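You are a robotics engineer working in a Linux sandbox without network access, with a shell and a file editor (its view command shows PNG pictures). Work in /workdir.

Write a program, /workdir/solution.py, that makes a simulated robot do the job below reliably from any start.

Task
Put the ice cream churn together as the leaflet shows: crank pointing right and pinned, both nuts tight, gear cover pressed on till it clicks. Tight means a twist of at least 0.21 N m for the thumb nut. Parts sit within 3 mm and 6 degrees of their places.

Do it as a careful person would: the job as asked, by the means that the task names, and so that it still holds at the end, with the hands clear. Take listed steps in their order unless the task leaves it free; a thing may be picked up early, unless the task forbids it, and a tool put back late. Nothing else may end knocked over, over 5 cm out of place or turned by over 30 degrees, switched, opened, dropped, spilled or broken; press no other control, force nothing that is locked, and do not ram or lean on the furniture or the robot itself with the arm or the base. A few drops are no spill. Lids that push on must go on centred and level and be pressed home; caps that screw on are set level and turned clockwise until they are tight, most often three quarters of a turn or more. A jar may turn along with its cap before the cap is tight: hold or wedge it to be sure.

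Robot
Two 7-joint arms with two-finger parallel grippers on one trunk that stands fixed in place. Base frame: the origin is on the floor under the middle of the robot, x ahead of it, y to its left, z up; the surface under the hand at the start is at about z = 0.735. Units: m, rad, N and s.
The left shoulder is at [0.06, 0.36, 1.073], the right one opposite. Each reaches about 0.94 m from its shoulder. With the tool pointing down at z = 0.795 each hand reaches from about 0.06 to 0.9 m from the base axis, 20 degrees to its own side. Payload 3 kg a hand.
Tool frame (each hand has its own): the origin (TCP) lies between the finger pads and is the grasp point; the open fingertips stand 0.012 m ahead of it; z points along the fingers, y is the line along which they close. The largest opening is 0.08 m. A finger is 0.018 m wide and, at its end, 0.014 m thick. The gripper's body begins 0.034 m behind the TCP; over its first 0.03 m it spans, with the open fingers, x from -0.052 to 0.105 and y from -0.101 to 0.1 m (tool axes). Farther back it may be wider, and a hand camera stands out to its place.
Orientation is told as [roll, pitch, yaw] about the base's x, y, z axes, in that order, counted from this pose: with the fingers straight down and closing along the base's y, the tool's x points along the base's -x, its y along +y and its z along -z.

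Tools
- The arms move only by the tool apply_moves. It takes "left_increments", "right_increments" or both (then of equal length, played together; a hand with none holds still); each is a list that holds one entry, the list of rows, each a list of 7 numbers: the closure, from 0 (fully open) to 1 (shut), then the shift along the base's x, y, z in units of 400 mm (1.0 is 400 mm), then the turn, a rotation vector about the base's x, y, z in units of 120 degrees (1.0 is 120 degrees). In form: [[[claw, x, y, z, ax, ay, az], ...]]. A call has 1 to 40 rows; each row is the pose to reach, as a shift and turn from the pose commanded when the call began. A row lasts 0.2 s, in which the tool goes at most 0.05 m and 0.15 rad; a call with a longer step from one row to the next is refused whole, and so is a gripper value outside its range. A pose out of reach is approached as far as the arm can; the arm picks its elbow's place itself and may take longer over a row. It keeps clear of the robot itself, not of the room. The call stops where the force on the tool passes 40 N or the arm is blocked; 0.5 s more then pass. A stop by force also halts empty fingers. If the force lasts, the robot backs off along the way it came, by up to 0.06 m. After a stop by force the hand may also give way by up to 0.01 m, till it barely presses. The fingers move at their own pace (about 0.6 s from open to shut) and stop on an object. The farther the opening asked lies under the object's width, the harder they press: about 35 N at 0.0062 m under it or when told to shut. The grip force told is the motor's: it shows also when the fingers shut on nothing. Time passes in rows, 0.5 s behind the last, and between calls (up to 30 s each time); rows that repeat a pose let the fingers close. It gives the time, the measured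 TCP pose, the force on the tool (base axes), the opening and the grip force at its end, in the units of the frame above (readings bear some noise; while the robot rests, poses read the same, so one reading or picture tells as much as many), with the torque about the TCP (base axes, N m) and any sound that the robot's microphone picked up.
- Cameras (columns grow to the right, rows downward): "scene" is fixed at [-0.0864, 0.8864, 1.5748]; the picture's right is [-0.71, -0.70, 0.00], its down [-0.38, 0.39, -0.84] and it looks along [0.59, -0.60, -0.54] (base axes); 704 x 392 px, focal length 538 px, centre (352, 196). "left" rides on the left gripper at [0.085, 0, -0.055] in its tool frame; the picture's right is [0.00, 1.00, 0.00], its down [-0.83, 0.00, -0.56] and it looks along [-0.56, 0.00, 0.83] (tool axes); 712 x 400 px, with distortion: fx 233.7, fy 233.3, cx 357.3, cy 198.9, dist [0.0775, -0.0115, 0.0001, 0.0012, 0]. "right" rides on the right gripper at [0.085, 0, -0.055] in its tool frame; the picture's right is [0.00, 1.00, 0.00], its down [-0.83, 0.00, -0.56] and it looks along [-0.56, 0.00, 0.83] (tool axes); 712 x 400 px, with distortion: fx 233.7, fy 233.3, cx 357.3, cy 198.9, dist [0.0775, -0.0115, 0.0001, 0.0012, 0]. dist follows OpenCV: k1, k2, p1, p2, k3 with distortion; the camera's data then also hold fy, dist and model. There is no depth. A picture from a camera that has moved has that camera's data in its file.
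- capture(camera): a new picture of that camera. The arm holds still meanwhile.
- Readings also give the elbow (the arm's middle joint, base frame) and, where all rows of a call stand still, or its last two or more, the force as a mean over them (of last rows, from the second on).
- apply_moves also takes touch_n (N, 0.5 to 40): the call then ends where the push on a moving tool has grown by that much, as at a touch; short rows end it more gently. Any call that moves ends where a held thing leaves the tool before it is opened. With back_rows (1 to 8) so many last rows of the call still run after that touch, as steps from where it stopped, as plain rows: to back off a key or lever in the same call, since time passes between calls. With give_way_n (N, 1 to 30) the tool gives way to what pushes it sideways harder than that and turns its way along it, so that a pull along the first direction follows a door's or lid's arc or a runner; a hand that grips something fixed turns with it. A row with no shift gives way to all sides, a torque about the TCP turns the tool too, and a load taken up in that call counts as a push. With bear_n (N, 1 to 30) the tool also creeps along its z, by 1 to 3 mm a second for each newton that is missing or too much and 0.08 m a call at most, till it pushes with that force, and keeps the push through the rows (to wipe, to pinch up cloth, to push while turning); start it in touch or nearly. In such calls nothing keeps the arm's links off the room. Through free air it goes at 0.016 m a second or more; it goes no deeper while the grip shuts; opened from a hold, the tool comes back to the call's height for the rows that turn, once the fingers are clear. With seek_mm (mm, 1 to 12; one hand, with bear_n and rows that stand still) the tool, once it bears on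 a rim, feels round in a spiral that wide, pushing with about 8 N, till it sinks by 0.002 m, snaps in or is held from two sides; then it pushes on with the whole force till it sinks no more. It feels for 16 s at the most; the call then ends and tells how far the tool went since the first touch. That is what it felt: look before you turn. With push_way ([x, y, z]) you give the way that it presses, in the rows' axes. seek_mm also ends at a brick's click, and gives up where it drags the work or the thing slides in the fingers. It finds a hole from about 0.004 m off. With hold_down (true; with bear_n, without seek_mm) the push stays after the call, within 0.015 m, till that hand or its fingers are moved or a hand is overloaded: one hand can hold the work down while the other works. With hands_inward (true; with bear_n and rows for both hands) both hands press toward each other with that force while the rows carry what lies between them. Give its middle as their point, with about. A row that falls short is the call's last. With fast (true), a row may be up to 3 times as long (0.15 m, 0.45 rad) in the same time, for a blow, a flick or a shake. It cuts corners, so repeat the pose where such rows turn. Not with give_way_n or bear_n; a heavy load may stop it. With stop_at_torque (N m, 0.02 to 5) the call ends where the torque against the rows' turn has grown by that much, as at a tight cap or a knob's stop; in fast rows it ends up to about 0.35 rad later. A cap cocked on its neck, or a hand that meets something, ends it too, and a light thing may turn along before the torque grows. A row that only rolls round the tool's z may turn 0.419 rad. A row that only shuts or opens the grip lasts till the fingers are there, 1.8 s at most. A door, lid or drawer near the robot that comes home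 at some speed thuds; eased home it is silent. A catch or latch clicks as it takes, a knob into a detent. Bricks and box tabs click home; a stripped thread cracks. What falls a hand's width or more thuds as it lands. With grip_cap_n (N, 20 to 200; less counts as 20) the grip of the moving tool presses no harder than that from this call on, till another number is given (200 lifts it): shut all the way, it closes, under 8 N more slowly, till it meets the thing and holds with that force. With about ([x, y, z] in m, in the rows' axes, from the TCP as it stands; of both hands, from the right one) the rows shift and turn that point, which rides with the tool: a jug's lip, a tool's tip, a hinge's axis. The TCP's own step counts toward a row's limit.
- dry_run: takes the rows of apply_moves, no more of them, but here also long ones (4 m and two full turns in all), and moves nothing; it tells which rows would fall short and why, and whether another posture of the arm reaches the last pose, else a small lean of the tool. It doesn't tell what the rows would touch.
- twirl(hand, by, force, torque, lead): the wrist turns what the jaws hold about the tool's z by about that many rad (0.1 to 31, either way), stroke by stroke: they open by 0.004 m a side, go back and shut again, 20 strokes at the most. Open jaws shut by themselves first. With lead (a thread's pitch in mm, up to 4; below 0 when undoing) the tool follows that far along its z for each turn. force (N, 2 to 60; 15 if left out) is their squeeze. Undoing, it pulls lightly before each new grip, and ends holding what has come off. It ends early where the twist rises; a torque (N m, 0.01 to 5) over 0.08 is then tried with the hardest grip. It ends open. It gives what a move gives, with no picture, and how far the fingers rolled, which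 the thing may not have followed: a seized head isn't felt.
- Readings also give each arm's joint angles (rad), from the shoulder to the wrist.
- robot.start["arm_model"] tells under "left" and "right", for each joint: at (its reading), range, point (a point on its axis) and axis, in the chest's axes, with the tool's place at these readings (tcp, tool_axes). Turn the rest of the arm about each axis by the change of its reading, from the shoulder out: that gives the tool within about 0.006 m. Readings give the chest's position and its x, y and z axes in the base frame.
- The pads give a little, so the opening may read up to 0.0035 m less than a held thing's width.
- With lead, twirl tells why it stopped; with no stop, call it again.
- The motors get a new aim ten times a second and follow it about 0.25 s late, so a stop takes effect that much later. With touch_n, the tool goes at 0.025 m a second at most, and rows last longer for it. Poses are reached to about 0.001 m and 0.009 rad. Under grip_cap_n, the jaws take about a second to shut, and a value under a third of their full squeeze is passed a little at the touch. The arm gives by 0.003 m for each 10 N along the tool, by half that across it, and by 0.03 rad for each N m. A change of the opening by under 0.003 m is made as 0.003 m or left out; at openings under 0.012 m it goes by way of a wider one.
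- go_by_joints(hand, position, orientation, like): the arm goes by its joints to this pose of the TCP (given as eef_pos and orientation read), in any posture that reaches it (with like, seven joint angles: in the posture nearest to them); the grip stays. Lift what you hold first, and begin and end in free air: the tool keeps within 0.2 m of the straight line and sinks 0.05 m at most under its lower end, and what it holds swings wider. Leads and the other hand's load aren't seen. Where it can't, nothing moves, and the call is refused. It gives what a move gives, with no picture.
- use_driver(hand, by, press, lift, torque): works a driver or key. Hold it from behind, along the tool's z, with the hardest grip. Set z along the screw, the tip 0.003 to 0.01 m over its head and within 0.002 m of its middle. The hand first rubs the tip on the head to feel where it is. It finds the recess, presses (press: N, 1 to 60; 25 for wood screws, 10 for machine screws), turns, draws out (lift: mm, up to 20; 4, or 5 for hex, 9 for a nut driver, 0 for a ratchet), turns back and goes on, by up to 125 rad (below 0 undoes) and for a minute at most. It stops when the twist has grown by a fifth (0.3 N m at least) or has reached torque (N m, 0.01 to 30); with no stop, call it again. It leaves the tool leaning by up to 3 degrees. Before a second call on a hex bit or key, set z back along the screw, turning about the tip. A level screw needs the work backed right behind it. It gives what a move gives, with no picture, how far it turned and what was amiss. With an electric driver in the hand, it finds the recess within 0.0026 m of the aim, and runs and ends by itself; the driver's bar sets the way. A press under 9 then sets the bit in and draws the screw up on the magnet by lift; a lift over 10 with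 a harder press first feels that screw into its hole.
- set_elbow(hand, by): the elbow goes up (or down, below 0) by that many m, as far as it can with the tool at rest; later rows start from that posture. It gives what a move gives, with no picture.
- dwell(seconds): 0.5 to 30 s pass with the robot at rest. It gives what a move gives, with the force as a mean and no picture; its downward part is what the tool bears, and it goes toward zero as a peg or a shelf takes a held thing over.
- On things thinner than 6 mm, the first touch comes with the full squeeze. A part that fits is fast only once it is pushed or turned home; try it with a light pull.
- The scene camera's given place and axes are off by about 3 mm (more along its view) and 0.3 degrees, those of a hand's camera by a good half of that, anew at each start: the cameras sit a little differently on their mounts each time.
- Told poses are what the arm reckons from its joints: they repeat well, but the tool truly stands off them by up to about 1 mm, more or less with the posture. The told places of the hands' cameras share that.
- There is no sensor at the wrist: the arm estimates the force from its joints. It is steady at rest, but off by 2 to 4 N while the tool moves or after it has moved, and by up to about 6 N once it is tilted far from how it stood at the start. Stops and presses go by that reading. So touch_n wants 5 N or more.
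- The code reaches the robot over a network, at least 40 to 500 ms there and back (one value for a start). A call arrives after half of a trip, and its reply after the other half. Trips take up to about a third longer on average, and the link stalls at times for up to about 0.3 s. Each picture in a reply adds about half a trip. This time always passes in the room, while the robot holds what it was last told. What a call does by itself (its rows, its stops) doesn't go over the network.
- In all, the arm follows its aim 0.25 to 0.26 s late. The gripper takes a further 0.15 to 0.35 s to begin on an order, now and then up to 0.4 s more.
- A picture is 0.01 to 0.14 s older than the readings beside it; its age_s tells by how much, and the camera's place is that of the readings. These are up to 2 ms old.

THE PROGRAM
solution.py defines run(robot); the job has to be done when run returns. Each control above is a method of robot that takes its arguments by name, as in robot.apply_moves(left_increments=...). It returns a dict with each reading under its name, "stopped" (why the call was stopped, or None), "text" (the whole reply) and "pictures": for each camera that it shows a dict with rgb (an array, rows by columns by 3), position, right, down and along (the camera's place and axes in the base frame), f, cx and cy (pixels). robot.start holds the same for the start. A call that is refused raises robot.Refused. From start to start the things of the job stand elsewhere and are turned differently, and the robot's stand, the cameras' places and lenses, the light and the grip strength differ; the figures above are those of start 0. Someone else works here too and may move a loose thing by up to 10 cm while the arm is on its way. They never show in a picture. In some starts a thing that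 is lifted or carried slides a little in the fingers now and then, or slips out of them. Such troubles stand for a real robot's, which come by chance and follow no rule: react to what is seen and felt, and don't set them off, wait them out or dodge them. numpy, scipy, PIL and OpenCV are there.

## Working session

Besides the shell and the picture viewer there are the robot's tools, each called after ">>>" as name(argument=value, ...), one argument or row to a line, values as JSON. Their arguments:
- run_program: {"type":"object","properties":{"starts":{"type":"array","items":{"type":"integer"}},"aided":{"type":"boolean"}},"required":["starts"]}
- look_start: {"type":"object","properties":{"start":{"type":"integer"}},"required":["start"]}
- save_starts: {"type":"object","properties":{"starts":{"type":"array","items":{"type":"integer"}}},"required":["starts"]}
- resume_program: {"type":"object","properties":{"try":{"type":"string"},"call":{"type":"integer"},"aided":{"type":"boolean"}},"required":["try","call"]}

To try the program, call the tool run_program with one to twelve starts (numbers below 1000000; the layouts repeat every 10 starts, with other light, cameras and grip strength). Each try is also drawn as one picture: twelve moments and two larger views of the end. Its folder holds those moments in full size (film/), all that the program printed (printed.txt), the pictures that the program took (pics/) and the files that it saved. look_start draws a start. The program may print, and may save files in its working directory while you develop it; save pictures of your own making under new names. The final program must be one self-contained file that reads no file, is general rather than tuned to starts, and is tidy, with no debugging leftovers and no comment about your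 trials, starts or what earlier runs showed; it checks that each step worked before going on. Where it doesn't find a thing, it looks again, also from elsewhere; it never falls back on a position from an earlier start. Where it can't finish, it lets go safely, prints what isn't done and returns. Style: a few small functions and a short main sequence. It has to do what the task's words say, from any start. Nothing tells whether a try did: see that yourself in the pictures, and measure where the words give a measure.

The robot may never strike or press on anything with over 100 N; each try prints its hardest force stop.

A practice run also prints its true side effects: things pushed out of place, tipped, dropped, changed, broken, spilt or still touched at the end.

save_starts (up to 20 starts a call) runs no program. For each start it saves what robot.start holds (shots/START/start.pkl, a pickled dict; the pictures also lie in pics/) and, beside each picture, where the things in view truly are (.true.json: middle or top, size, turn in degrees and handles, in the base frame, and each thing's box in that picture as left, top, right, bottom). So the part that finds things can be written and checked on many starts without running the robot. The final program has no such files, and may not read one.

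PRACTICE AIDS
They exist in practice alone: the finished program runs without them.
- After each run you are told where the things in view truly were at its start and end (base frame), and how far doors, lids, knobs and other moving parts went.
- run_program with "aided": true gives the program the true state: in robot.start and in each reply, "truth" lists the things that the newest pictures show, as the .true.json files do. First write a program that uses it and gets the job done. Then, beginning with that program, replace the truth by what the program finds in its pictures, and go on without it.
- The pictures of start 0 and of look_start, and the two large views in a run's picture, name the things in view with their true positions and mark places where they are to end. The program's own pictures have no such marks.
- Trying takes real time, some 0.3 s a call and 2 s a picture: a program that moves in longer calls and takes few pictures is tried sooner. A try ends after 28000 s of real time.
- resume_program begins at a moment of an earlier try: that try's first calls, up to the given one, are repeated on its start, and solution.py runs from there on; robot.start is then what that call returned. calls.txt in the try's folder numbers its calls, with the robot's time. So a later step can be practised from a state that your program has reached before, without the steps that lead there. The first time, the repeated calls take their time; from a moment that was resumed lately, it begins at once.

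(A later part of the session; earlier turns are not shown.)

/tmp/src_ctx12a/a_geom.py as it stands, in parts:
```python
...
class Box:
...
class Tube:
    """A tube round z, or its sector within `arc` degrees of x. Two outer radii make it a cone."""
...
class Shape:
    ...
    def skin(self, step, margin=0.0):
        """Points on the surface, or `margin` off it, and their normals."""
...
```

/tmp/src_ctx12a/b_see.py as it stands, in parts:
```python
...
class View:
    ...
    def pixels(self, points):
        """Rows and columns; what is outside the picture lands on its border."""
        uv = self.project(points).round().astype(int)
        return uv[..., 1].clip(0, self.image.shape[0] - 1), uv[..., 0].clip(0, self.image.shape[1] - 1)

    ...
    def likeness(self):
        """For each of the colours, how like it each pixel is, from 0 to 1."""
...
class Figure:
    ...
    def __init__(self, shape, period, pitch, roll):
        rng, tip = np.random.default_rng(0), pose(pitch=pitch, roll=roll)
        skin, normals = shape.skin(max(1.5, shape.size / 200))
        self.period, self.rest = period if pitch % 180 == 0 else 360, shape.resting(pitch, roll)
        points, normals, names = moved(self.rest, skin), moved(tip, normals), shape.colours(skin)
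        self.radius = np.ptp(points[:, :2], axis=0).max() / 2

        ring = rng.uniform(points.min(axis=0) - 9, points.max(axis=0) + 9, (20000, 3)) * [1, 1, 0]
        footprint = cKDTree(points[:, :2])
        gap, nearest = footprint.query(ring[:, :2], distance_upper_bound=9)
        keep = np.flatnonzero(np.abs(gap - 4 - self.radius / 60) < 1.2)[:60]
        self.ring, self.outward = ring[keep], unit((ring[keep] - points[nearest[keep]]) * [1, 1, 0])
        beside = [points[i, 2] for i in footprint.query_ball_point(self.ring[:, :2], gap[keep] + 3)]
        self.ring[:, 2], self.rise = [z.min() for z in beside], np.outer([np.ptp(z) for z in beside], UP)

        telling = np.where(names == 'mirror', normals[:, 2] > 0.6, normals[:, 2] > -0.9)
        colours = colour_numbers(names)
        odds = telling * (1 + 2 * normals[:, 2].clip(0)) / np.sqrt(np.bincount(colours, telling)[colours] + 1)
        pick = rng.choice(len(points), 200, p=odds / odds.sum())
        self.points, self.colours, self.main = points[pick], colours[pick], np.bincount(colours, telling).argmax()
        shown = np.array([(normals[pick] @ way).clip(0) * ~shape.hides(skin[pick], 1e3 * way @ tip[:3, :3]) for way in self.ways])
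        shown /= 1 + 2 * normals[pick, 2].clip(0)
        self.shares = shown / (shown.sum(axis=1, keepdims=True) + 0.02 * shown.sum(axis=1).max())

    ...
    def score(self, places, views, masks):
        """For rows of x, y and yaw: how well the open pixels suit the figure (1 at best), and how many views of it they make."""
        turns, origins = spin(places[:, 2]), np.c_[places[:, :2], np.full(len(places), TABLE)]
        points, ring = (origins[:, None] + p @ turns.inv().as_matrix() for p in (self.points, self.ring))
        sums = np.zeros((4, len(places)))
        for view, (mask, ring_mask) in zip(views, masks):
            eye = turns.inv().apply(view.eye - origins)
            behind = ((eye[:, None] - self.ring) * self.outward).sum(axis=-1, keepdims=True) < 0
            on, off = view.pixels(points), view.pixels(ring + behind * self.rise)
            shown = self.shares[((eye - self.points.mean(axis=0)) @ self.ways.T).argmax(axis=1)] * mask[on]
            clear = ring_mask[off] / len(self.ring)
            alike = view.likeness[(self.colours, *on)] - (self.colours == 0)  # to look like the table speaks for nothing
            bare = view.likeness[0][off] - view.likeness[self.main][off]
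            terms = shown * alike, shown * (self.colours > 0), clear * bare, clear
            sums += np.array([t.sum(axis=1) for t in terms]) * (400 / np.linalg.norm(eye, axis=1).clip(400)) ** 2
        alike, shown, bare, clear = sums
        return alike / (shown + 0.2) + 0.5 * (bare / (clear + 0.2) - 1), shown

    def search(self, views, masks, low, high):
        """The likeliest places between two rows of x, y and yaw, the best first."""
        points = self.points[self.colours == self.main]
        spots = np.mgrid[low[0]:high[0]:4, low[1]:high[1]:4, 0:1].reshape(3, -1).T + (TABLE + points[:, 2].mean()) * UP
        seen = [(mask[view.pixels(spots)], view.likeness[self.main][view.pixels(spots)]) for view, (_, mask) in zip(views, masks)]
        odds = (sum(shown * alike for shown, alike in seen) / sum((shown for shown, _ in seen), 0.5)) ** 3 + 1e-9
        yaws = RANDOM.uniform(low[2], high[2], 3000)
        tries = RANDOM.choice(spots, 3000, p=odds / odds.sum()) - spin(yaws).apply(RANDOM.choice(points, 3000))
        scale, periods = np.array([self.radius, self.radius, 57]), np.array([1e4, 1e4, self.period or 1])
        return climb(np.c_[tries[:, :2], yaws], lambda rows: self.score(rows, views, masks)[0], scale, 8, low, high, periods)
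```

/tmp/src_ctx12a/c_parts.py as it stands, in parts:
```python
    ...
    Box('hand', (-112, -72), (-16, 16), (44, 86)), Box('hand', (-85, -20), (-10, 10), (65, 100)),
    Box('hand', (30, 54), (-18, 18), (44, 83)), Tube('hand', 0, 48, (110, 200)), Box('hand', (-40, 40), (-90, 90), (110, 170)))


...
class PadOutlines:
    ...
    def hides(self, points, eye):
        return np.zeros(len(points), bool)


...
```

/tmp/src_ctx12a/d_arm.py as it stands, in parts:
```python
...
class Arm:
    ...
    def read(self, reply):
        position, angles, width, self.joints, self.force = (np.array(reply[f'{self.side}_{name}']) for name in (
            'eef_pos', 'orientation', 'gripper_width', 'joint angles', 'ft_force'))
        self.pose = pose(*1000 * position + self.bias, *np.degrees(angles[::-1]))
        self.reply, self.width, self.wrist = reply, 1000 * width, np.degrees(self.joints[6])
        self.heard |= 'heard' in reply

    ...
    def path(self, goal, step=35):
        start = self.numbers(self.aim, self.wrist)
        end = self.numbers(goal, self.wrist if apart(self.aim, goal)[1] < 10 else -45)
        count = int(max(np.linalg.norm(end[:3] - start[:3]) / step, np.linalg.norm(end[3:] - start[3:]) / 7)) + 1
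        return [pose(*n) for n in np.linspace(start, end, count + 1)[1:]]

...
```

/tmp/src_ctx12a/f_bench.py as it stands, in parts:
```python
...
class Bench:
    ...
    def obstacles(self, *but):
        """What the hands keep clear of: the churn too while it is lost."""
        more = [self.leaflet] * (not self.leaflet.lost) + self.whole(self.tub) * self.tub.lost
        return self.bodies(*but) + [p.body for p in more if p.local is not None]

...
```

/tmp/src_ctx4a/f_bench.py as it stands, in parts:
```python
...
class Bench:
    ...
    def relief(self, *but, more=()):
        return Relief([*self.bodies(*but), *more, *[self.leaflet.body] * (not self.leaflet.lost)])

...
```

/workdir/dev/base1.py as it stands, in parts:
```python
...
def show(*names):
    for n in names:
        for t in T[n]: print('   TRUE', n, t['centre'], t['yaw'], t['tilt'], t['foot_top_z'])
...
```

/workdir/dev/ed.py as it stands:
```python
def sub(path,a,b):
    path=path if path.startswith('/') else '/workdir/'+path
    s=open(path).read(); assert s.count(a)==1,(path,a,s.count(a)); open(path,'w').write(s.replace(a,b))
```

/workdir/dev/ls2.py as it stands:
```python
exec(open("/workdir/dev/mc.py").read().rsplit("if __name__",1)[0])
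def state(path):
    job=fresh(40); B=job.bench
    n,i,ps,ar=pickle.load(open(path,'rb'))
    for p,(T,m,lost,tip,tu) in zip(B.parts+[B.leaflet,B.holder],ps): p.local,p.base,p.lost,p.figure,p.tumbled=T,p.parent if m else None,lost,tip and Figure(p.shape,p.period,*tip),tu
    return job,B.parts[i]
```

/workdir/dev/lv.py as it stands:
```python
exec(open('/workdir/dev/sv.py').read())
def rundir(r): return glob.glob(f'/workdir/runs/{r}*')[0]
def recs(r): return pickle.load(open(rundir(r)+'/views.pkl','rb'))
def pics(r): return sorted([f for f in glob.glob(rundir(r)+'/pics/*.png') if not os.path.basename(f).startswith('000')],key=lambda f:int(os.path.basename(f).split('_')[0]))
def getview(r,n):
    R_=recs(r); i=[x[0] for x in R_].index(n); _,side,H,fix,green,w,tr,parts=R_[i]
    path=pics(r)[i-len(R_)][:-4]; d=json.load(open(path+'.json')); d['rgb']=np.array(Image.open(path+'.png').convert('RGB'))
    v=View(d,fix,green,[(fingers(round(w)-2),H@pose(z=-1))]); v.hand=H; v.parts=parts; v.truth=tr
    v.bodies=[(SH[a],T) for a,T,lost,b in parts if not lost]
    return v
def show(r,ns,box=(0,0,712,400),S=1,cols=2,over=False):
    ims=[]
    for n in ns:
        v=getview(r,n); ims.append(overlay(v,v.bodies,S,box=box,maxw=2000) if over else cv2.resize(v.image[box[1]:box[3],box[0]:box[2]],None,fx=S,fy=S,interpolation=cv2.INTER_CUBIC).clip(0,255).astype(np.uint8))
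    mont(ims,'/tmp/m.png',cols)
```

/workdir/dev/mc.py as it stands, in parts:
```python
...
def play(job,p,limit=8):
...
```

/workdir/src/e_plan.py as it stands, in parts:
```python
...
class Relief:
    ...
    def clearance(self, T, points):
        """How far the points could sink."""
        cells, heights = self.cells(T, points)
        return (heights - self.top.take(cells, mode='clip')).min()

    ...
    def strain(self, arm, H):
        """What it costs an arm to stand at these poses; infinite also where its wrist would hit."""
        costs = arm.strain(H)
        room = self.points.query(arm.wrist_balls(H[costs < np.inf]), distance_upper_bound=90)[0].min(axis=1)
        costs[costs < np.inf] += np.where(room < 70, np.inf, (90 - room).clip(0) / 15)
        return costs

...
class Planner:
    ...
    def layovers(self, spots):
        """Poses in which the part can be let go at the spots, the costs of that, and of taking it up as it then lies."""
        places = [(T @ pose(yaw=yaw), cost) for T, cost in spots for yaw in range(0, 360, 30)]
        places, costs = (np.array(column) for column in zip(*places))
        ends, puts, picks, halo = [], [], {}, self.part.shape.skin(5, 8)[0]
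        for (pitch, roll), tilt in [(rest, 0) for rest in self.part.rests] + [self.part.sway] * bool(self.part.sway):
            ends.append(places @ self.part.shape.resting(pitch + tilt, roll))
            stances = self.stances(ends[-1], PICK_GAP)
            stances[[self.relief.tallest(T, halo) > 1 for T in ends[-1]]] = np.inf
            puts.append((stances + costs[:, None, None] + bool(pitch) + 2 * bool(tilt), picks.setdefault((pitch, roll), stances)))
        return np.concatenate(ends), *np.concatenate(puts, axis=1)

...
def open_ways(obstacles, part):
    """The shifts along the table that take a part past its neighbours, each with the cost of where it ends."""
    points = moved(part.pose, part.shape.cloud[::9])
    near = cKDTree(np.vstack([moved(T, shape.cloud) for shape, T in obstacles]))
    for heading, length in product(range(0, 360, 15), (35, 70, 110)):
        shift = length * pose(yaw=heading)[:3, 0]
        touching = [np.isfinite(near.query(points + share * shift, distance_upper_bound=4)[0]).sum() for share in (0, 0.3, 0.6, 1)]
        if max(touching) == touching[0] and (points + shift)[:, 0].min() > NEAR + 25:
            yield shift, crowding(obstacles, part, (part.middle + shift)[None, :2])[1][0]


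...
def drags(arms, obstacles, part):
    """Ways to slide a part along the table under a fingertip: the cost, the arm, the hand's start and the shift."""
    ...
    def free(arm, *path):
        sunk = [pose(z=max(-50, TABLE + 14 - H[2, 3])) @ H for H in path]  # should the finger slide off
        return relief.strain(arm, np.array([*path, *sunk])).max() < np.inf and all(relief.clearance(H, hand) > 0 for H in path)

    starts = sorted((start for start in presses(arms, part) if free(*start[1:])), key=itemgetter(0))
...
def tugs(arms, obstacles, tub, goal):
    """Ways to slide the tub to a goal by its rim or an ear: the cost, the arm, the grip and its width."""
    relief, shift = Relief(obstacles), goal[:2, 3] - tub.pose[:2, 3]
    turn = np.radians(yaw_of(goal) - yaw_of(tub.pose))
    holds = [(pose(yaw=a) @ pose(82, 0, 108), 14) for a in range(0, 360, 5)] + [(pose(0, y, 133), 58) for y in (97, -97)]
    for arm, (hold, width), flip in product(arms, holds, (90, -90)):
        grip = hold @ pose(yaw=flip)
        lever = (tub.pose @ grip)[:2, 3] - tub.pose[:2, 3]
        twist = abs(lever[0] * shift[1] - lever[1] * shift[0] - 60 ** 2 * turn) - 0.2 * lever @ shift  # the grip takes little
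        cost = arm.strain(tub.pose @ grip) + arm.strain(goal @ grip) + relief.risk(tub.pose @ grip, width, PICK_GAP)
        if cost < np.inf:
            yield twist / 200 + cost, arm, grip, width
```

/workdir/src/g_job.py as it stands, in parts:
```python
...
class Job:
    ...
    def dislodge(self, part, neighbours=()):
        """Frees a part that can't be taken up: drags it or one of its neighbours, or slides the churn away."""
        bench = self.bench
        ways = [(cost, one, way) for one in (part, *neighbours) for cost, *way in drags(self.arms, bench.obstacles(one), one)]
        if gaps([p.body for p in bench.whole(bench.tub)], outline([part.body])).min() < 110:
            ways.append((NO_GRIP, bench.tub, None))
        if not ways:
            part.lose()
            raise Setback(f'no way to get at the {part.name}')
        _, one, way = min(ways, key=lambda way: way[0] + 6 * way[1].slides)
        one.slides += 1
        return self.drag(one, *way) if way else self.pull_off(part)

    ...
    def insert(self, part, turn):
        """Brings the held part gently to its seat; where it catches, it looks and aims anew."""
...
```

```bash
cd /workdir; python3 - <<'EOF'
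import sys; sys.path.insert(0,'dev')
from ed import sub
sub('src/b_see.py', """        shown = np.array([(normals[pick] @ way).clip(0) * ~shape.hides(skin[pick], 1e3 * way @ tip[:3, :3]) for way in self.ways])
""", """        shown = np.array([(normals[pick] @ way).clip(0) * ~shape.hides(skin[pick], 1e3 * way @ tip[:3, :3])
                          for way in self.ways])
""")
sub('src/b_see.py', '''"""For rows of x, y and yaw: how well the open pixels suit the figure (1 at best), and how many views of it they make."""''',
 '''"""For rows of x, y and yaw: how well the open pixels suit the figure (1 at best), and how much of it they show."""''')
sub('src/b_see.py', """        seen = [(mask[view.pixels(spots)], view.likeness[self.main][view.pixels(spots)]) for view, (_, mask) in zip(views, masks)]
""", """        seen = [(mask[view.pixels(spots)], view.likeness[self.main][view.pixels(spots)])
                for view, (_, mask) in zip(views, masks)]
""")
sub('src/c_parts.py', """    Box('hand', (30, 54), (-18, 18), (44, 83)), Tube('hand', 0, 48, (110, 200)), Box('hand', (-40, 40), (-90, 90), (110, 170)))
""", """    Box('hand', (30, 54), (-18, 18), (44, 83)), Box('hand', (-40, 40), (-90, 90), (110, 170)),
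    Tube('hand', 0, 48, (110, 200)))
""")
sub('src/e_plan.py', """            puts.append((stances + costs[:, None, None] + bool(pitch) + 2 * bool(tilt), picks.setdefault((pitch, roll), stances)))
""", """            more = costs[:, None, None] + bool(pitch) + 2 * bool(tilt)
            puts.append((stances + more, picks.setdefault((pitch, roll), stances)))
""")
sub('src/e_plan.py', """        touching = [np.isfinite(near.query(points + share * shift, distance_upper_bound=4)[0]).sum() for share in (0, 0.3, 0.6, 1)]
""", """        touching = [np.isfinite(near.query(points + share * shift, distance_upper_bound=4)[0]).sum()
                    for share in (0, 0.3, 0.6, 1)]
""")
sub('src/e_plan.py', """        twist = abs(lever[0] * shift[1] - lever[1] * shift[0] - 60 ** 2 * turn) - 0.2 * lever @ shift  # the grip takes little
""", """        twist = abs(lever[0] * shift[1] - lever[1] * shift[0] - 60 ** 2 * turn) - 0.2 * lever @ shift  # on the grip
""")
sub('src/e_plan.py', """        return relief.strain(arm, np.array([*path, *sunk])).max() < np.inf and all(relief.clearance(H, hand) > 0 for H in path)
""", """        reached = relief.strain(arm, np.array([*path, *sunk])).max() < np.inf
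        return reached and all(relief.clearance(H, hand) > 0 for H in path)
""")
sub('src/g_job.py', """        ways = [(cost, one, way) for one in (part, *neighbours) for cost, *way in drags(self.arms, bench.obstacles(one), one)]
""", """        ways = [(cost, one, way) for one in (part, *neighbours)
                for cost, *way in drags(self.arms, bench.obstacles(one), one)]
""")
EOF
awk 'length>125{print FILENAME":"FNR": "length}' src/*.py
grep -E 'STAGED|RECOVER|find|take|PUT|SHOVE|DRAG|PULL|CHECK|LEAN|left the|blocked|=====' runs/055_start90/log.txt | head -80; sed -n 1,60p dev/mc.py
```

```text
#0 ===== tub t=0 cpu 1
#22 PULLED (758.5 97.0 735.0 -0.4 0.0 0.0) [('left', '(647.7 45.1 912.8 -65.1 0.2 0.0)')]
#31 find tub wide (723.2 86.8 809.2) yaw 3 tilt 0 true-est (-0.2 0.2 -0.2) yaw -0 tilt 0/0
#31 ===== can t=87 cpu 57
#31 take can left (847.6 311.1 823.0 -29.0 -6.0 0.0) -> (723.0 87.0 837.0 -41.5 -6.0 0.0) cpu 59
#44 STAGED DROP can (816.5 254.9 988.0 -32.1 -6.0 -0.1) up 165
#45 RECOVER staged 1
#57 find can wide (827.4 253.0 784.0) yaw 37 tilt 0 
#69 find can near (827.5 253.0 784.0) yaw 28 tilt 0 true-est (-0.5 0.0 -0.0) yaw 0 tilt 0/0
#69 take can left (827.5 253.0 823.0 12.7 0.0 0.0) -> (723.2 86.8 837.0 -41.5 0.0 0.0) cpu 75
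#81 STAGED DROP can (814.2 232.1 988.0 5.9 -0.0 0.0) up 165
#82 RECOVER staged 2
#97 find can wide (939.3 72.4 772.7) yaw -49 tilt 90 
#108 find can near (939.6 71.4 772.7) yaw -48 tilt 90 true-est (-1.6 0.6 0.3) yaw 0 tilt 90/90
#120 PULLED (723.2 86.8 735.0 3.5 0.0 0.0) [('left', '(596.4 3.0 912.3 -56.4 0.1 0.1)')]
#129 find tub wide (668.9 53.5 809.2) yaw 4 tilt 0 true-est (0.1 -0.5 -0.2) yaw -1 tilt 0/0
#129 SHOVE can (939.6 71.4 772.7) yaw -48 tilt 90
#135   DRAGGED left (905.2 116.7 818.7 -60.2 -48.3 0.4) -> (826.8 191.1 771.9 -60.1 -47.2 0.0) F (4.4 -3.5 9.6)
#148 find can near LOST
#158 find can wide (939.1 70.8 772.7) yaw -49 tilt 90 
#169 find can near (939.5 70.1 772.7) yaw -48 tilt 90 true-est (-1.5 0.9 0.3) yaw 0 tilt 90/90
#169 SHOVE can (939.5 70.0 772.7) yaw -48 tilt 90
#175   DRAGGED left (904.8 115.4 819.5 -60.1 -48.3 0.7) -> (825.9 190.0 772.5 -59.9 -47.3 0.3) F (3.3 -3.5 7.8)
#188 find can near LOST
#198 find can wide (939.4 70.2 772.7) yaw -49 tilt 90 
#209 find can near (939.5 69.6 772.7) yaw -48 tilt 90 true-est (-0.5 0.4 0.3) yaw 0 tilt 90/90
#209 SHOVE can (939.5 69.7 772.7) yaw -48 tilt 90
#215   DRAGGED left (904.6 114.9 819.4 -60.5 -48.1 0.8) -> (825.6 189.3 772.5 -60.5 -47.1 0.5) F (3.6 -3.2 9.8)
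#228 find can near LOST
#231 CHECK lost ['can', 'lid']
#238 find can wide (939.3 69.8 772.7) yaw -48 tilt 90 
#238 find lid wide (709.4 296.1 746.0) yaw 139 tilt 0 
#249 find can near (939.8 69.6 772.7) yaw -48 tilt 90 true-est (-0.8 0.4 0.3) yaw 0 tilt 90/90
#261 find lid near (709.3 296.7 746.0) yaw 87 tilt 0 true-est (-0.3 -0.7 -0.0) yaw 0 tilt 0/0
#261 SHOVE can (939.7 69.6 772.7) yaw -48 tilt 90
#267   DRAGGED left (904.5 115.6 818.0 -60.3 -48.4 1.0) -> (825.6 190.2 772.6 -60.3 -47.2 0.6) F (4.8 -2.7 8.9)
#280 find can near LOST
#292 find can wide (939.5 68.9 772.7) yaw -48 tilt 90 
#303 find can near (939.6 69.2 772.7) yaw -49 tilt 90 true-est (-0.6 -0.2 0.3) yaw 0 tilt 90/90
#303 SHOVE can (939.6 69.2 772.7) yaw -49 tilt 90
#309   DRAGGED left (905.6 115.7 817.1 -60.2 -48.4 0.6) -> (826.4 189.4 771.7 -60.1 -47.2 0.2) F (4.1 -3.9 10.7)
#322 find can near LOST
#332 find can wide (940.6 68.6 772.7) yaw -49 tilt 90 
#343 find can near (941.1 67.9 772.7) yaw -48 tilt 90 true-est (-1.1 0.1 0.3) yaw 0 tilt 90/90
#343 SHOVE can (941.2 67.9 772.7) yaw -48 tilt 90
#349     l (869.7 178.5 806.4 -30.0 -37.4 0.4) F (1.5 -0.6 0.9) w2.0 the arm was blocked (forearm on something out {'the left forearm leant on something, up to 46 N': '', 'hardest press of base, trunk or arm so far': '46 N'}
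#349   DRAGGED left (905.4 107.8 822.5 -30.1 -36.7 0.1) -> (869.7 178.5 806.4 -30.0 -37.4 0.4) F (1.5 -0.6 0.9)
#362 find can near LOST
#372 find can wide (948.5 67.6 772.7) yaw -48 tilt 90 
#383 find can near (948.7 67.2 772.7) yaw -48 tilt 90 true-est (-0.7 -0.2 0.3) yaw 0 tilt 90/90
#383 SHOVE can (948.9 67.0 772.7) yaw -48 tilt 90
#389     l (875.5 143.5 813.6 -30.0 -37.2 0.3) F (1.0 -0.5 2.3) w2.3 the arm was blocked (forearm on something out {'the left forearm leant on something, up to 32 N': '', 'hardest press of base, trunk or arm so far': '46 N'}
#389   DRAGGED left (912.8 107.4 822.1 -30.0 -36.7 0.2) -> (875.5 143.5 813.6 -30.0 -37.2 0.3) F (1.0 -0.5 2.3)
#402 find can near LOST
#405 CHECK lost ['tub', 'can']
#412 find tub wide (679.3 59.0 809.2) yaw 12 tilt 0 true-est (0.7 0.0 -0.2) yaw 0 tilt 0/0
#412 find can wide (967.3 77.1 772.7) yaw -46 tilt 90 
#422 find can near (967.7 76.3 772.7) yaw -46 tilt 90 true-est (-0.7 0.7 0.3) yaw 0 tilt 90/90
#422 RECOVER no way to get at the can
#431 find can wide (967.2 76.9 772.7) yaw -46 tilt 90 
#441 find can near (968.2 76.2 772.7) yaw -46 tilt 90 true-est (-1.2 0.8 0.3) yaw 0 tilt 90/90
#441 RECOVER no way to get at the can
#450 find can wide (967.3 77.0 772.7) yaw -46 tilt 90 
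#460 find can near (967.7 76.6 772.7) yaw -46 tilt 90 true-est (-0.7 0.4 0.3) yaw 0 tilt 90/90
#460 RECOVER no way to get at the can
#469 find can wide (966.9 76.8 772.7) yaw -46 tilt 90 
#479 find can near (967.1 77.1 772.7) yaw -46 tilt 90 true-est (-0.1 -0.1 0.3) yaw 0 tilt 90/90
#479 RECOVER no way to get at the can
# random landings after a slip, ideal execution: python3 dev/mc.py seed0 seed1 [names]
exec(open('/workdir/dev/p1.py').read().split("if __name__")[0])
from copy import deepcopy
BASE={}
def fresh(n):
    if n not in BASE:
        job=bench_of(n); BASE[n]=(job,[p.local for p in job.bench.parts])
    job,Ts=BASE[n]
    for p,T in zip(job.bench.parts,Ts): p.base,p.local,p.lost,p.figure=None,T,False,Figure(p.shape,p.period,0,0)
    return job
def lie(p,T):
    T,rest=min(((U,r) for U in T@p.turns() for r in p.rests),key=lambda x:np.linalg.norm(pose(pitch=x[1][0],roll=x[1][1])[2,:3]-x[0][2,:3]))
    p.figure=F=Figure(p.shape,p.period,*rest)
    ax=T[:3,2]; yaw=F.place(T)[2] if p.period or abs(ax[2])>0.99 else np.degrees(np.arctan2(ax[1],ax[0]))
    p.base=None; p.local=F.at([*moved(T,p.shape.middle)[:2],yaw])
def case(seed,names=None):
    rng=np.random.default_rng(seed); job=fresh(40+seed%10); B=job.bench
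    k=rng.choice([i for i,p in enumerate(B.parts) if i and (not names or p.name in names)]); p=B.parts[k]
    for q in B.parts[1:k]: q.lost=True; q.settle()
    others=B.obstacles(p); start=p.middle[:2]; rest=p.rests[rng.integers(len(p.rests))] if p is not B.pin else SIDE
    F=Figure(p.shape,p.period,*rest); along=rng.uniform(0,1)*(rng.random()<0.3)
    for _ in range(300):
        xy=start+along*(WORK_SPOT[:2,3]-start)+rng.normal(size=2)*rng.choice([20,50]); T=F.at([*xy,rng.uniform(0,360)]); pts=moved(T,p.shape.cloud[::3])
        if xy[0]>540 and np.linalg.norm(xy-WORK_SPOT[:2,3])>90 and all(s.distance(moved(inv(U),pts)).min()>0.5 for s,U in others): break
        along*=0.98
    p.local,p.figure=T,F
    return job,p,'%d %s %s (%.0f %.0f %.0f) tub %.0f'%(seed,p.name,rest,*F.place(T),np.linalg.norm(xy-WORK_SPOT[:2,3]))
def play(job,p,limit=8):
    out=[]
    def take(part,plan): out.append('%s%s %.0f/%.0f>%.0f/%.0f t%.0f'%('' if part is p else '['+part.name+']',plan.arm.side[0],*nums(part.pose@plan.grip)[4:],*nums(plan.end@plan.grip)[4:],tilt(plan.end))); job.plan=plan; return plan
    job.centre_shaft=lambda p:0; job.take=take; job.put_down=lambda part,*a:lie(part,job.plan.end); job.insert=lambda *a:True; job.let_go=lambda *a:0; job.inspect=lambda *a:True
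    def pull(goals,costs):
        B=job.bench; ways=[(c+more,g,more,*w) for g,c in zip(goals,costs) for more,*w in tugs(job.arms,B.obstacles(),B.tub,g)]
        if not ways: raise Setback('no pull')
        _,g,more,arm,_,w=min(ways,key=itemgetter(0)); out.append('PULL %s %s w%d c%.0f'%(g[:2,3].round(),arm.side,w,more)); B.tub.local=g
    job.pull=pull
    def shove(part,arm,start,shift):
        out.append('DRAG %s %s lean %.0f'%('' if part is p else part.name,shift[:2].round(),nums(start)[4])); r=np.cross(part.pose[:3,2],UP)*(not part.period); part.local=pose(*shift-r*(r@shift)/2)@part.local
    job.drag=shove
    for a in job.arms: a.look=lambda:0
    for _ in range(limit):
        try:
            if job.mount(p): return out,True
        except Setback as e: return out+[str(e)],False
    return out+['LOOP'],False
if __name__=='__main__':
    for seed in range(int(sys.argv[1]),int(sys.argv[2])) if sys.argv[1]!='-' else map(int,sys.argv[2].split(',')):
        t=time.time(); job,p,txt=case(seed,sys.argv[3] if len(sys.argv)>3 else None); out,ok=play(job,p)
        print('ok  ' if ok else 'FAIL',txt,'|',', '.join(out),'%.0fs'%(time.time()-t),flush=True)
```

```bash
cd /workdir; export OMP_NUM_THREADS=1 OPENBLAS_NUM_THREADS=1; cat > /tmp/q1.py <<'EOF'
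exec(open('/workdir/dev/ls2.py').read())
for k in (108,129):
    job,p=state('/workdir/runs/055_start90/state_%d.pkl'%k)
    print(k,play(job,p))
EOF
(timeout 250 python3 /tmp/q1.py > /tmp/q1.out 2>&1 &) ; timeout 250 python3 dev/mc.py 0 24 can 2>&1 | cut -c1-220; cat /tmp/q1.out
```

```text
ok   0 can (90, 0) (819 222 -31) tub 172 | DRAG  [18. 68.] lean 0, l 0/0>0/0 t90, l 42/0>-48/0 t0, l -6/0>-6/0 t0 17s
ok   1 can (0, 0) (857 69 -80) tub 135 | l -18/0>-18/0 t0 2s
ok   2 can (90, 0) (832 340 -123) tub 282 | l -6/15>-6/0 t90, l 48/-0>-42/-0 t0, l 0/0>0/0 t0 6s
ok   3 can (90, 0) (838 298 156) tub 247 | l -6/15>-6/0 t90, l 42/-0>-48/0 t0, l 0/0>0/0 t0 6s
ok   4 can (90, 0) (907 209 136) tub 225 | l -24/0>-24/0 t90, l 46/-22>-42/0 t0, l 0/0>0/0 t0 6s
ok   5 can (90, 0) (880 328 138) tub 294 | l 0/15>0/0 t90, l 42/0>-48/-0 t0, l 0/0>0/0 t0 6s
ok   6 can (0, 0) (841 361 119) tub 305 | l -6/0>-6/0 t0 2s
ok   7 can (90, 0) (834 263 -46) tub 215 | l 0/0>0/0 t90, l 46/-22>-42/0 t0, l 0/0>0/0 t0 6s
ok   8 can (90, 0) (838 234 141) tub 193 | l -6/-15>-6/-0 t90, l 42/-0>-48/0 t0, l 0/0>0/0 t0 6s
ok   9 can (0, 0) (888 346 -30) tub 314 | l -18/0>-18/0 t0 2s
ok   10 can (90, 0) (861 299 49) tub 259 | l 0/0>0/0 t90, l 42/0>-48/0 t0, l -6/0>-6/0 t0 5s
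ok   11 can (0, 0) (863 306 -26) tub 266 | l -6/0>-6/0 t0 1s
ok   12 can (90, 0) (841 200 -18) tub 169 | l -5/-30>-6/0 t90, l 40/-20>-48/0 t0, l 0/0>0/0 t0 5s
ok   13 can (90, 0) (940 309 -5) tub 316 | l 18/0>18/0 t90, l 42/-0>-48/0 t0, l 0/0>0/0 t0 5s
ok   14 can (0, 0) (876 317 -154) tub 282 | l -12/-0>-12/-0 t0 1s
ok   15 can (90, 0) (812 291 53) tub 229 | l 0/0>0/0 t90, l 42/0>-48/-0 t0, l 0/0>0/0 t0 5s
ok   16 can (90, 0) (845 302 8) tub 254 | l 0/0>0/0 t90, l 42/-0>-48/0 t0, l 0/0>0/0 t0 5s
ok   17 can (90, 0) (816 191 139) tub 146 | PULL [652.  80.] left w14 c-5, l 0/-15>0/0 t90, l 48/-0>-42/-0 t0, l 0/0>0/0 t0 10s
ok   18 can (90, 0) (670 196 -153) tub 127 | DRAG  [-68. -18.] lean -24, l 48/0>-42/-0 t0, l 0/0>0/0 t0 7s
ok   19 can (90, 0) (830 194 -100) tub 156 | l 18/0>18/0 t90, l 48/-0>-42/-0 t0, l 0/0>0/0 t0 5s
ok   20 can (90, 0) (796 213 26) tub 152 | l 0/0>0/0 t90, l 42/0>-48/0 t0, l -6/0>-6/0 t0 5s
ok   21 can (0, 0) (957 310 -7) tub 329 | l -42/0>-42/0 t0, l -6/0>-6/0 t0 2s
ok   22 can (90, 0) (842 283 -160) tub 236 | l 0/-15>0/0 t90, l 48/-0>-42/-0 t0, l 0/0>0/0 t0 5s
ok   23 can (0, 0) (652 183 -53) tub 125 | PULL [757.  19.] right w14 c-1, l 0/0>0/0 t0 10s
108 (['PULL [665.  48.] left w14 c-5', 'no way to get at the can'], False)
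129 (['no way to get at the can'], False)
```

```bash
cd /workdir; cat src/*.py > solution.py; python3 -c "import ast;ast.parse(open('solution.py').read())"; python3 -m pyflakes solution.py 2>&1 | head; cp -r src /tmp/src_ctx12b; grep -n -i -E 'staged|truth|debug|log\(' solution.py | head
```

```text
python3.13: No module named pyflakes
212:    red, green, blue = np.moveaxis(np.log(rgb + 8), -1, 0)
```

>>> run_program(
  starts=[110,111,112,113,114,115],
)

```text
start 110: the program ran to its end; ended at 986 s after 370 calls; force stops 0; side effects: none; picture: runs/056_start110/film.png
truly, at the start (base frame, m): churn tub middle [0.758, 0.097, 0.809], turned -91.0 degrees; cream can middle [0.848, 0.311, 0.784], turned -89.0 degrees; churn dasher middle [0.842, 0.416, 0.799], turned -92.0 degrees; can lid middle [0.733, 0.288, 0.746], turned -98.0 degrees; freezer pack middle [0.764, 0.411, 0.79], turned -91.0 degrees; freezer pack middle [0.691, 0.479, 0.79], turned -79.0 degrees; gear frame middle [0.888, -0.18, 0.745], turned -83.0 degrees; drive gear middle [0.749, -0.131, 0.748], turned -114.0 degrees; churn crank middle [0.679, -0.13, 0.747], turned -90.0 degrees; crank pin middle [0.625, -0.065, 0.753], turned -90.0 degrees; thumb nut middle [0.584, 0.264, 0.744], turned -58.0 degrees; thumb nut middle [0.608, 0.167, 0.744], turned -79.0 degrees; gear cover middle [0.714, -0.258, 0.747], turned -123.0 degrees
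truly, at the end (base frame, m): churn tub middle [0.723, 0.088, 0.809], turned -87.0 degrees; cream can middle [0.723, 0.089, 0.798], turned -98.0 degrees; churn dasher middle [0.724, 0.089, 0.817], turned -88.0 degrees; can lid middle [0.723, 0.089, 0.851], turned -66.0 degrees; freezer pack middle [0.772, 0.092, 0.804], turned -87.0 degrees; freezer pack middle [0.673, 0.085, 0.804], turned 93.0 degrees; gear frame middle [0.692, 0.087, 0.873], turned -87.0 degrees; drive gear middle [0.724, 0.089, 0.884], turned -178.0 degrees; churn crank middle [0.623, 0.049, 0.873], turned -87.0 degrees; crank pin middle [0.626, 0.084, 0.88], turned -149.0 degrees; thumb nut middle [0.728, -0.009, 0.88], turned -106.0 degrees; thumb nut middle [0.718, 0.185, 0.88], turned -65.0 degrees; gear cover middle [0.723, 0.089, 0.892], turned -100.0 degrees
gear: the gear does not lie as planned

start 111: the program ran to its end; ended at 1174 s after 428 calls; force stops 0; side effects: none; picture: runs/056_start111/film.png
truly, at the start (base frame, m): churn tub middle [0.803, 0.095, 0.809], turned -94.0 degrees; cream can middle [0.873, 0.312, 0.784], turned -98.0 degrees; churn dasher middle [0.848, 0.432, 0.799], turned -117.0 degrees; can lid middle [0.719, 0.303, 0.746], turned -73.0 degrees; freezer pack middle [0.723, 0.439, 0.79], turned -95.0 degrees; freezer pack middle [0.605, 0.427, 0.79], turned -92.0 degrees; gear frame middle [0.873, -0.204, 0.745], turned -87.0 degrees; drive gear middle [0.719, -0.26, 0.748], turned -81.0 degrees; churn crank middle [0.719, -0.149, 0.747], turned -70.0 degrees; crank pin middle [0.625, -0.065, 0.753], turned -90.0 degrees; thumb nut middle [0.62, 0.324, 0.744], turned -102.0 degrees; thumb nut middle [0.588, 0.141, 0.744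], turned -73.0 degrees; gear cover middle [0.652, -0.286, 0.747], turned -57.0 degrees
truly, at the end (base frame, m): churn tub middle [0.725, 0.084, 0.809], turned -89.0 degrees; cream can middle [0.725, 0.083, 0.798], turned -154.0 degrees; can lid middle [0.725, 0.083, 0.851], turned -55.0 degrees; freezer pack middle [0.676, 0.082, 0.804], turned 92.0 degrees; freezer pack middle [0.775, 0.086, 0.804], turned -88.0 degrees; gear frame middle [0.693, 0.083, 0.873], turned -88.0 degrees; churn crank middle [0.624, 0.046, 0.873], turned -88.0 degrees; crank pin middle [0.628, 0.082, 0.88], turned -96.0 degrees; thumb nut middle [0.723, 0.181, 0.88], turned -172.0 degrees; thumb nut middle [0.728, -0.013, 0.88], turned -101.0 degrees; gear cover middle [0.725, 0.084, 0.892], turned -26.0 degrees
dasher: stopped in row 4 (left hand): the held thing left the tool; the commanded pose is now the measured one
gear: the gear does not lie as planned
crank: stopped in row 5 (right hand): the held thing left the tool; the commanded pose is now the measured one

start 112: the program ran to its end; ended at 1900 s after 844 calls; force stops 0; side effects: churn pack back on the floor; picture: runs/056_start112/film.png
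truly, at the start (base frame, m): churn tub middle [0.826, 0.109, 0.809], turned -95.0 degrees; cream can middle [0.848, 0.301, 0.784], turned -90.0 degrees; churn dasher middle [0.842, 0.451, 0.799], turned -92.0 degrees; can lid middle [0.745, 0.285, 0.746], turned -90.0 degrees; freezer pack middle [0.762, 0.405, 0.79], turned -92.0 degrees; freezer pack middle [0.68, 0.405, 0.79], turned -91.0 degrees; gear frame middle [0.872, -0.189, 0.745], turned -72.0 degrees; drive gear middle [0.716, -0.272, 0.748], turned -94.0 degrees; churn crank middle [0.677, -0.15, 0.747], turned -107.0 degrees; crank pin middle [0.625, -0.065, 0.753], turned -90.0 degrees; thumb nut middle [0.589, 0.329, 0.744], turned -111.0 degrees; thumb nut middle [0.642, 0.127, 0.744], turned -63.0 degrees; gear cover middle [0.641, -0.278, 0.747], turned -60.0 degrees
truly, at the end (base frame, m): churn tub middle [0.725, 0.084, 0.809], turned -90.0 degrees; cream can middle [0.725, 0.084, 0.798], turned -135.0 degrees; churn dasher middle [0.724, 0.084, 0.817], turned -90.0 degrees; can lid middle [0.725, 0.083, 0.851], turned -30.0 degrees; freezer pack middle [0.27, 1.143, 0.023], turned -34.0 degrees; freezer pack middle [0.775, 0.084, 0.804], turned -90.0 degrees; gear frame middle [0.872, -0.189, 0.745], turned -72.0 degrees; drive gear middle [0.716, -0.272, 0.748], turned -94.0 degrees; churn crank middle [0.677, -0.15, 0.747], turned -107.0 degrees; crank pin middle [0.625, -0.065, 0.753], turned -90.0 degrees; thumb nut middle [0.589, 0.329, 0.744], turned -111.0 degrees; thumb nut middle [0.626, 0.225, 0.744], turned -40.0 degrees; gear cover middle [0.641, -0.278, 0.747], turned -60.0 degrees
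pack: stopped in row 3 (left hand): the held thing left the tool; the commanded pose is now the measured one
pack: the pack is nowhere to be seen
pack: the pack is nowhere to be seen
pack: the pack is nowhere to be seen
pack: the pack is nowhere to be seen
pack: the pack is nowhere to be seen
pack: the pack is nowhere to be seen
pack: the pack is nowhere to be seen
pack: the pack is nowhere to be seen
pack: the pack is nowhere to be seen
pack: the pack is nowhere to be seen
pack: the pack is nowhere to be seen
pack: the pack is nowhere to be seen
pack: the pack is nowhere to be seen
pack: the pack is nowhere to be seen
pack: the pack is nowhere to be seen
pack: the pack is nowhere to be seen
pack: the pack is nowhere to be seen
pack: the pack is nowhere to be seen
pack: the pack is nowhere to be seen
Not done: pack, frame, nut, nut, gear, cover, crank, pin

start 113: the program ran to its end; ended at 1040 s after 385 calls; force stops 1, the hardest at 57 N; side effects: none; picture: runs/056_start113/film.png
truly, at the start (base frame, m): churn tub middle [0.811, 0.107, 0.809], turned -87.0 degrees; cream can middle [0.849, 0.307, 0.784], turned -103.0 degrees; churn dasher middle [0.838, 0.414, 0.799], turned -94.0 degrees; can lid middle [0.733, 0.304, 0.746], turned -111.0 degrees; freezer pack middle [0.752, 0.45, 0.79], turned -101.0 degrees; freezer pack middle [0.608, 0.426, 0.79], turned -87.0 degrees; gear frame middle [0.894, -0.142, 0.745], turned -85.0 degrees; drive gear middle [0.707, -0.264, 0.748], turned -77.0 degrees; churn crank middle [0.723, -0.138, 0.747], turned -108.0 degrees; crank pin middle [0.625, -0.065, 0.753], turned -90.0 degrees; thumb nut middle [0.574, 0.191, 0.744], turned -96.0 degrees; thumb nut middle [0.68, 0.179, 0.744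], turned -118.0 degrees; gear cover middle [0.6, -0.22, 0.747], turned -59.0 degrees
truly, at the end (base frame, m): churn tub middle [0.726, 0.079, 0.809], turned -93.0 degrees; cream can middle [0.726, 0.079, 0.798], turned -124.0 degrees; churn dasher middle [0.725, 0.078, 0.817], turned -93.0 degrees; can lid middle [0.726, 0.078, 0.851], turned -86.0 degrees; freezer pack middle [0.675, 0.083, 0.804], turned 86.0 degrees; freezer pack middle [0.776, 0.076, 0.804], turned -93.0 degrees; gear frame middle [0.694, 0.081, 0.873], turned -93.0 degrees; drive gear middle [0.725, 0.078, 0.884], turned -3.0 degrees; churn crank middle [0.622, 0.05, 0.873], turned -93.0 degrees; crank pin middle [0.629, 0.084, 0.88], turned -104.0 degrees; thumb nut middle [0.731, 0.176, 0.88], turned -113.0 degrees; thumb nut middle [0.72, -0.018, 0.88], turned -106.0 degrees; gear cover middle [0.726, 0.078, 0.894], turned -20.0 degrees
gear: the gear does not lie as planned

start 114: the program ran to its end; ended at 1513 s after 588 calls; force stops 1, the hardest at 40 N; side effects: none; picture: runs/056_start114/film.png
truly, at the start (base frame, m): churn tub middle [0.759, 0.11, 0.809], turned -93.0 degrees; cream can middle [0.874, 0.291, 0.784], turned -111.0 degrees; churn dasher middle [0.864, 0.406, 0.799], turned -97.0 degrees; can lid middle [0.723, 0.325, 0.746], turned -97.0 degrees; freezer pack middle [0.745, 0.451, 0.79], turned -94.0 degrees; freezer pack middle [0.641, 0.463, 0.79], turned -65.0 degrees; gear frame middle [0.86, -0.161, 0.745], turned -103.0 degrees; drive gear middle [0.706, -0.281, 0.748], turned -108.0 degrees; churn crank middle [0.621, -0.136, 0.747], turned -88.0 degrees; crank pin middle [0.625, -0.065, 0.753], turned -90.0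 degrees; thumb nut middle [0.603, 0.309, 0.744], turned -89.0 degrees; thumb nut middle [0.602, 0.237, 0.744], turned -81.0 degrees; gear cover middle [0.62, -0.256, 0.747], turned -70.0 degrees
truly, at the end (base frame, m): churn tub middle [0.725, 0.085, 0.809], turned -89.0 degrees; cream can middle [0.724, 0.085, 0.798], turned -133.0 degrees; churn dasher middle [0.724, 0.085, 0.817], turned -89.0 degrees; can lid middle [0.724, 0.085, 0.851], turned 144.0 degrees; freezer pack middle [0.674, 0.085, 0.804], turned 90.0 degrees; freezer pack middle [0.775, 0.086, 0.804], turned -89.0 degrees; gear frame middle [0.693, 0.084, 0.873], turned -90.0 degrees; drive gear middle [0.724, 0.085, 0.884], turned -89.0 degrees; churn crank middle [0.623, 0.049, 0.873], turned -90.0 degrees; crank pin middle [0.628, 0.084, 0.88], turned -96.0 degrees; thumb nut middle [0.726, -0.012, 0.88], turned -178.0 degrees; thumb nut middle [0.724, 0.182, 0.88], turned -96.0 degrees; gear cover middle [0.725, 0.084, 0.892], turned -46.0 degrees
frame: the frame does not go in
gear: the gear does not lie as planned

start 115: the program ran to its end; ended at 1091 s after 403 calls; force stops 0; side effects: none; picture: runs/056_start115/film.png
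truly, at the start (base frame, m): churn tub middle [0.776, 0.085, 0.809], turned -92.0 degrees; cream can middle [0.859, 0.271, 0.784], turned -111.0 degrees; churn dasher middle [0.967, 0.362, 0.799], turned -79.0 degrees; can lid middle [0.73, 0.304, 0.746], turned -69.0 degrees; freezer pack middle [0.768, 0.451, 0.79], turned -91.0 degrees; freezer pack middle [0.685, 0.481, 0.79], turned -75.0 degrees; gear frame middle [0.839, -0.173, 0.745], turned -86.0 degrees; drive gear middle [0.716, -0.247, 0.748], turned -98.0 degrees; churn crank middle [0.633, -0.142, 0.747], turned -75.0 degrees; crank pin middle [0.625, -0.065, 0.753], turned -90.0 degrees; thumb nut middle [0.63, 0.305, 0.744], turned -71.0 degrees; thumb nut middle [0.633, 0.139, 0.744], turned -112.0 degrees; gear cover middle [0.611, -0.279, 0.747], turned -124.0 degrees
truly, at the end (base frame, m): churn tub middle [0.725, 0.083, 0.809], turned -89.0 degrees; cream can middle [0.726, 0.084, 0.798], turned -151.0 degrees; churn dasher middle [0.725, 0.084, 0.817], turned -89.0 degrees; can lid middle [0.725, 0.084, 0.851], turned -145.0 degrees; freezer pack middle [0.674, 0.085, 0.804], turned 92.0 degrees; freezer pack middle [0.774, 0.086, 0.804], turned -89.0 degrees; gear frame middle [0.693, 0.082, 0.873], turned -89.0 degrees; drive gear middle [0.725, 0.083, 0.884], turned -88.0 degrees; churn crank middle [0.624, 0.046, 0.873], turned -89.0 degrees; crank pin middle [0.628, 0.082, 0.88], turned -105.0 degrees; thumb nut middle [0.726, -0.014, 0.88], turned -124.0 degrees; thumb nut middle [0.723, 0.18, 0.88], turned -101.0 degrees; gear cover middle [0.725, 0.083, 0.892], turned -100.0 degrees
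```

```bash
cd /workdir; ls runs/056_start112 runs/056_start113; cat dev/cl.py; sed -n 1,5p runs/056_start113/calls.txt | cut -c1-400
```

```text
runs/056_start112:
calls.txt
film
film.png
pics
printed.txt
solution.py

runs/056_start113:
calls.txt
film
film.png
pics
printed.txt
solution.py
# views of a run of the clean file: cview(run, call number)
exec(open('/workdir/dev/lv.py').read())
def readpic(path):
    d=json.load(open(path[:-4]+'.json')); d['rgb']=np.array(Image.open(path).convert('RGB')); return d
@cache
def calib(r,side):
    a=Arm.__new__(Arm); a.bias=np.zeros(3); a.pose=pose(); a.calibrate(readpic(rundir(r)+f'/pics/000_{side}.png')); return a
def cview(r,n,w=80):
    caps=[int(l.split()[0]) for l in open(rundir(r)+'/calls.txt') if l.split()[-1:]==['capture']]
    path=pics(r)[caps.index(n)]; d=readpic(path); a=calib(r,path[:-4].split('_')[-1]); H=View(d).pose@inv(CAMERA)
    v=View(d,a.fix,a.green,[(fingers(round(w)-2),H@pose(z=-1))]); v.hand=H; return v
1 2.3 s apply_moves
2 4.3 s apply_moves
3 4.5 s capture
4 6.6 s apply_moves
5 6.8 s capture
```

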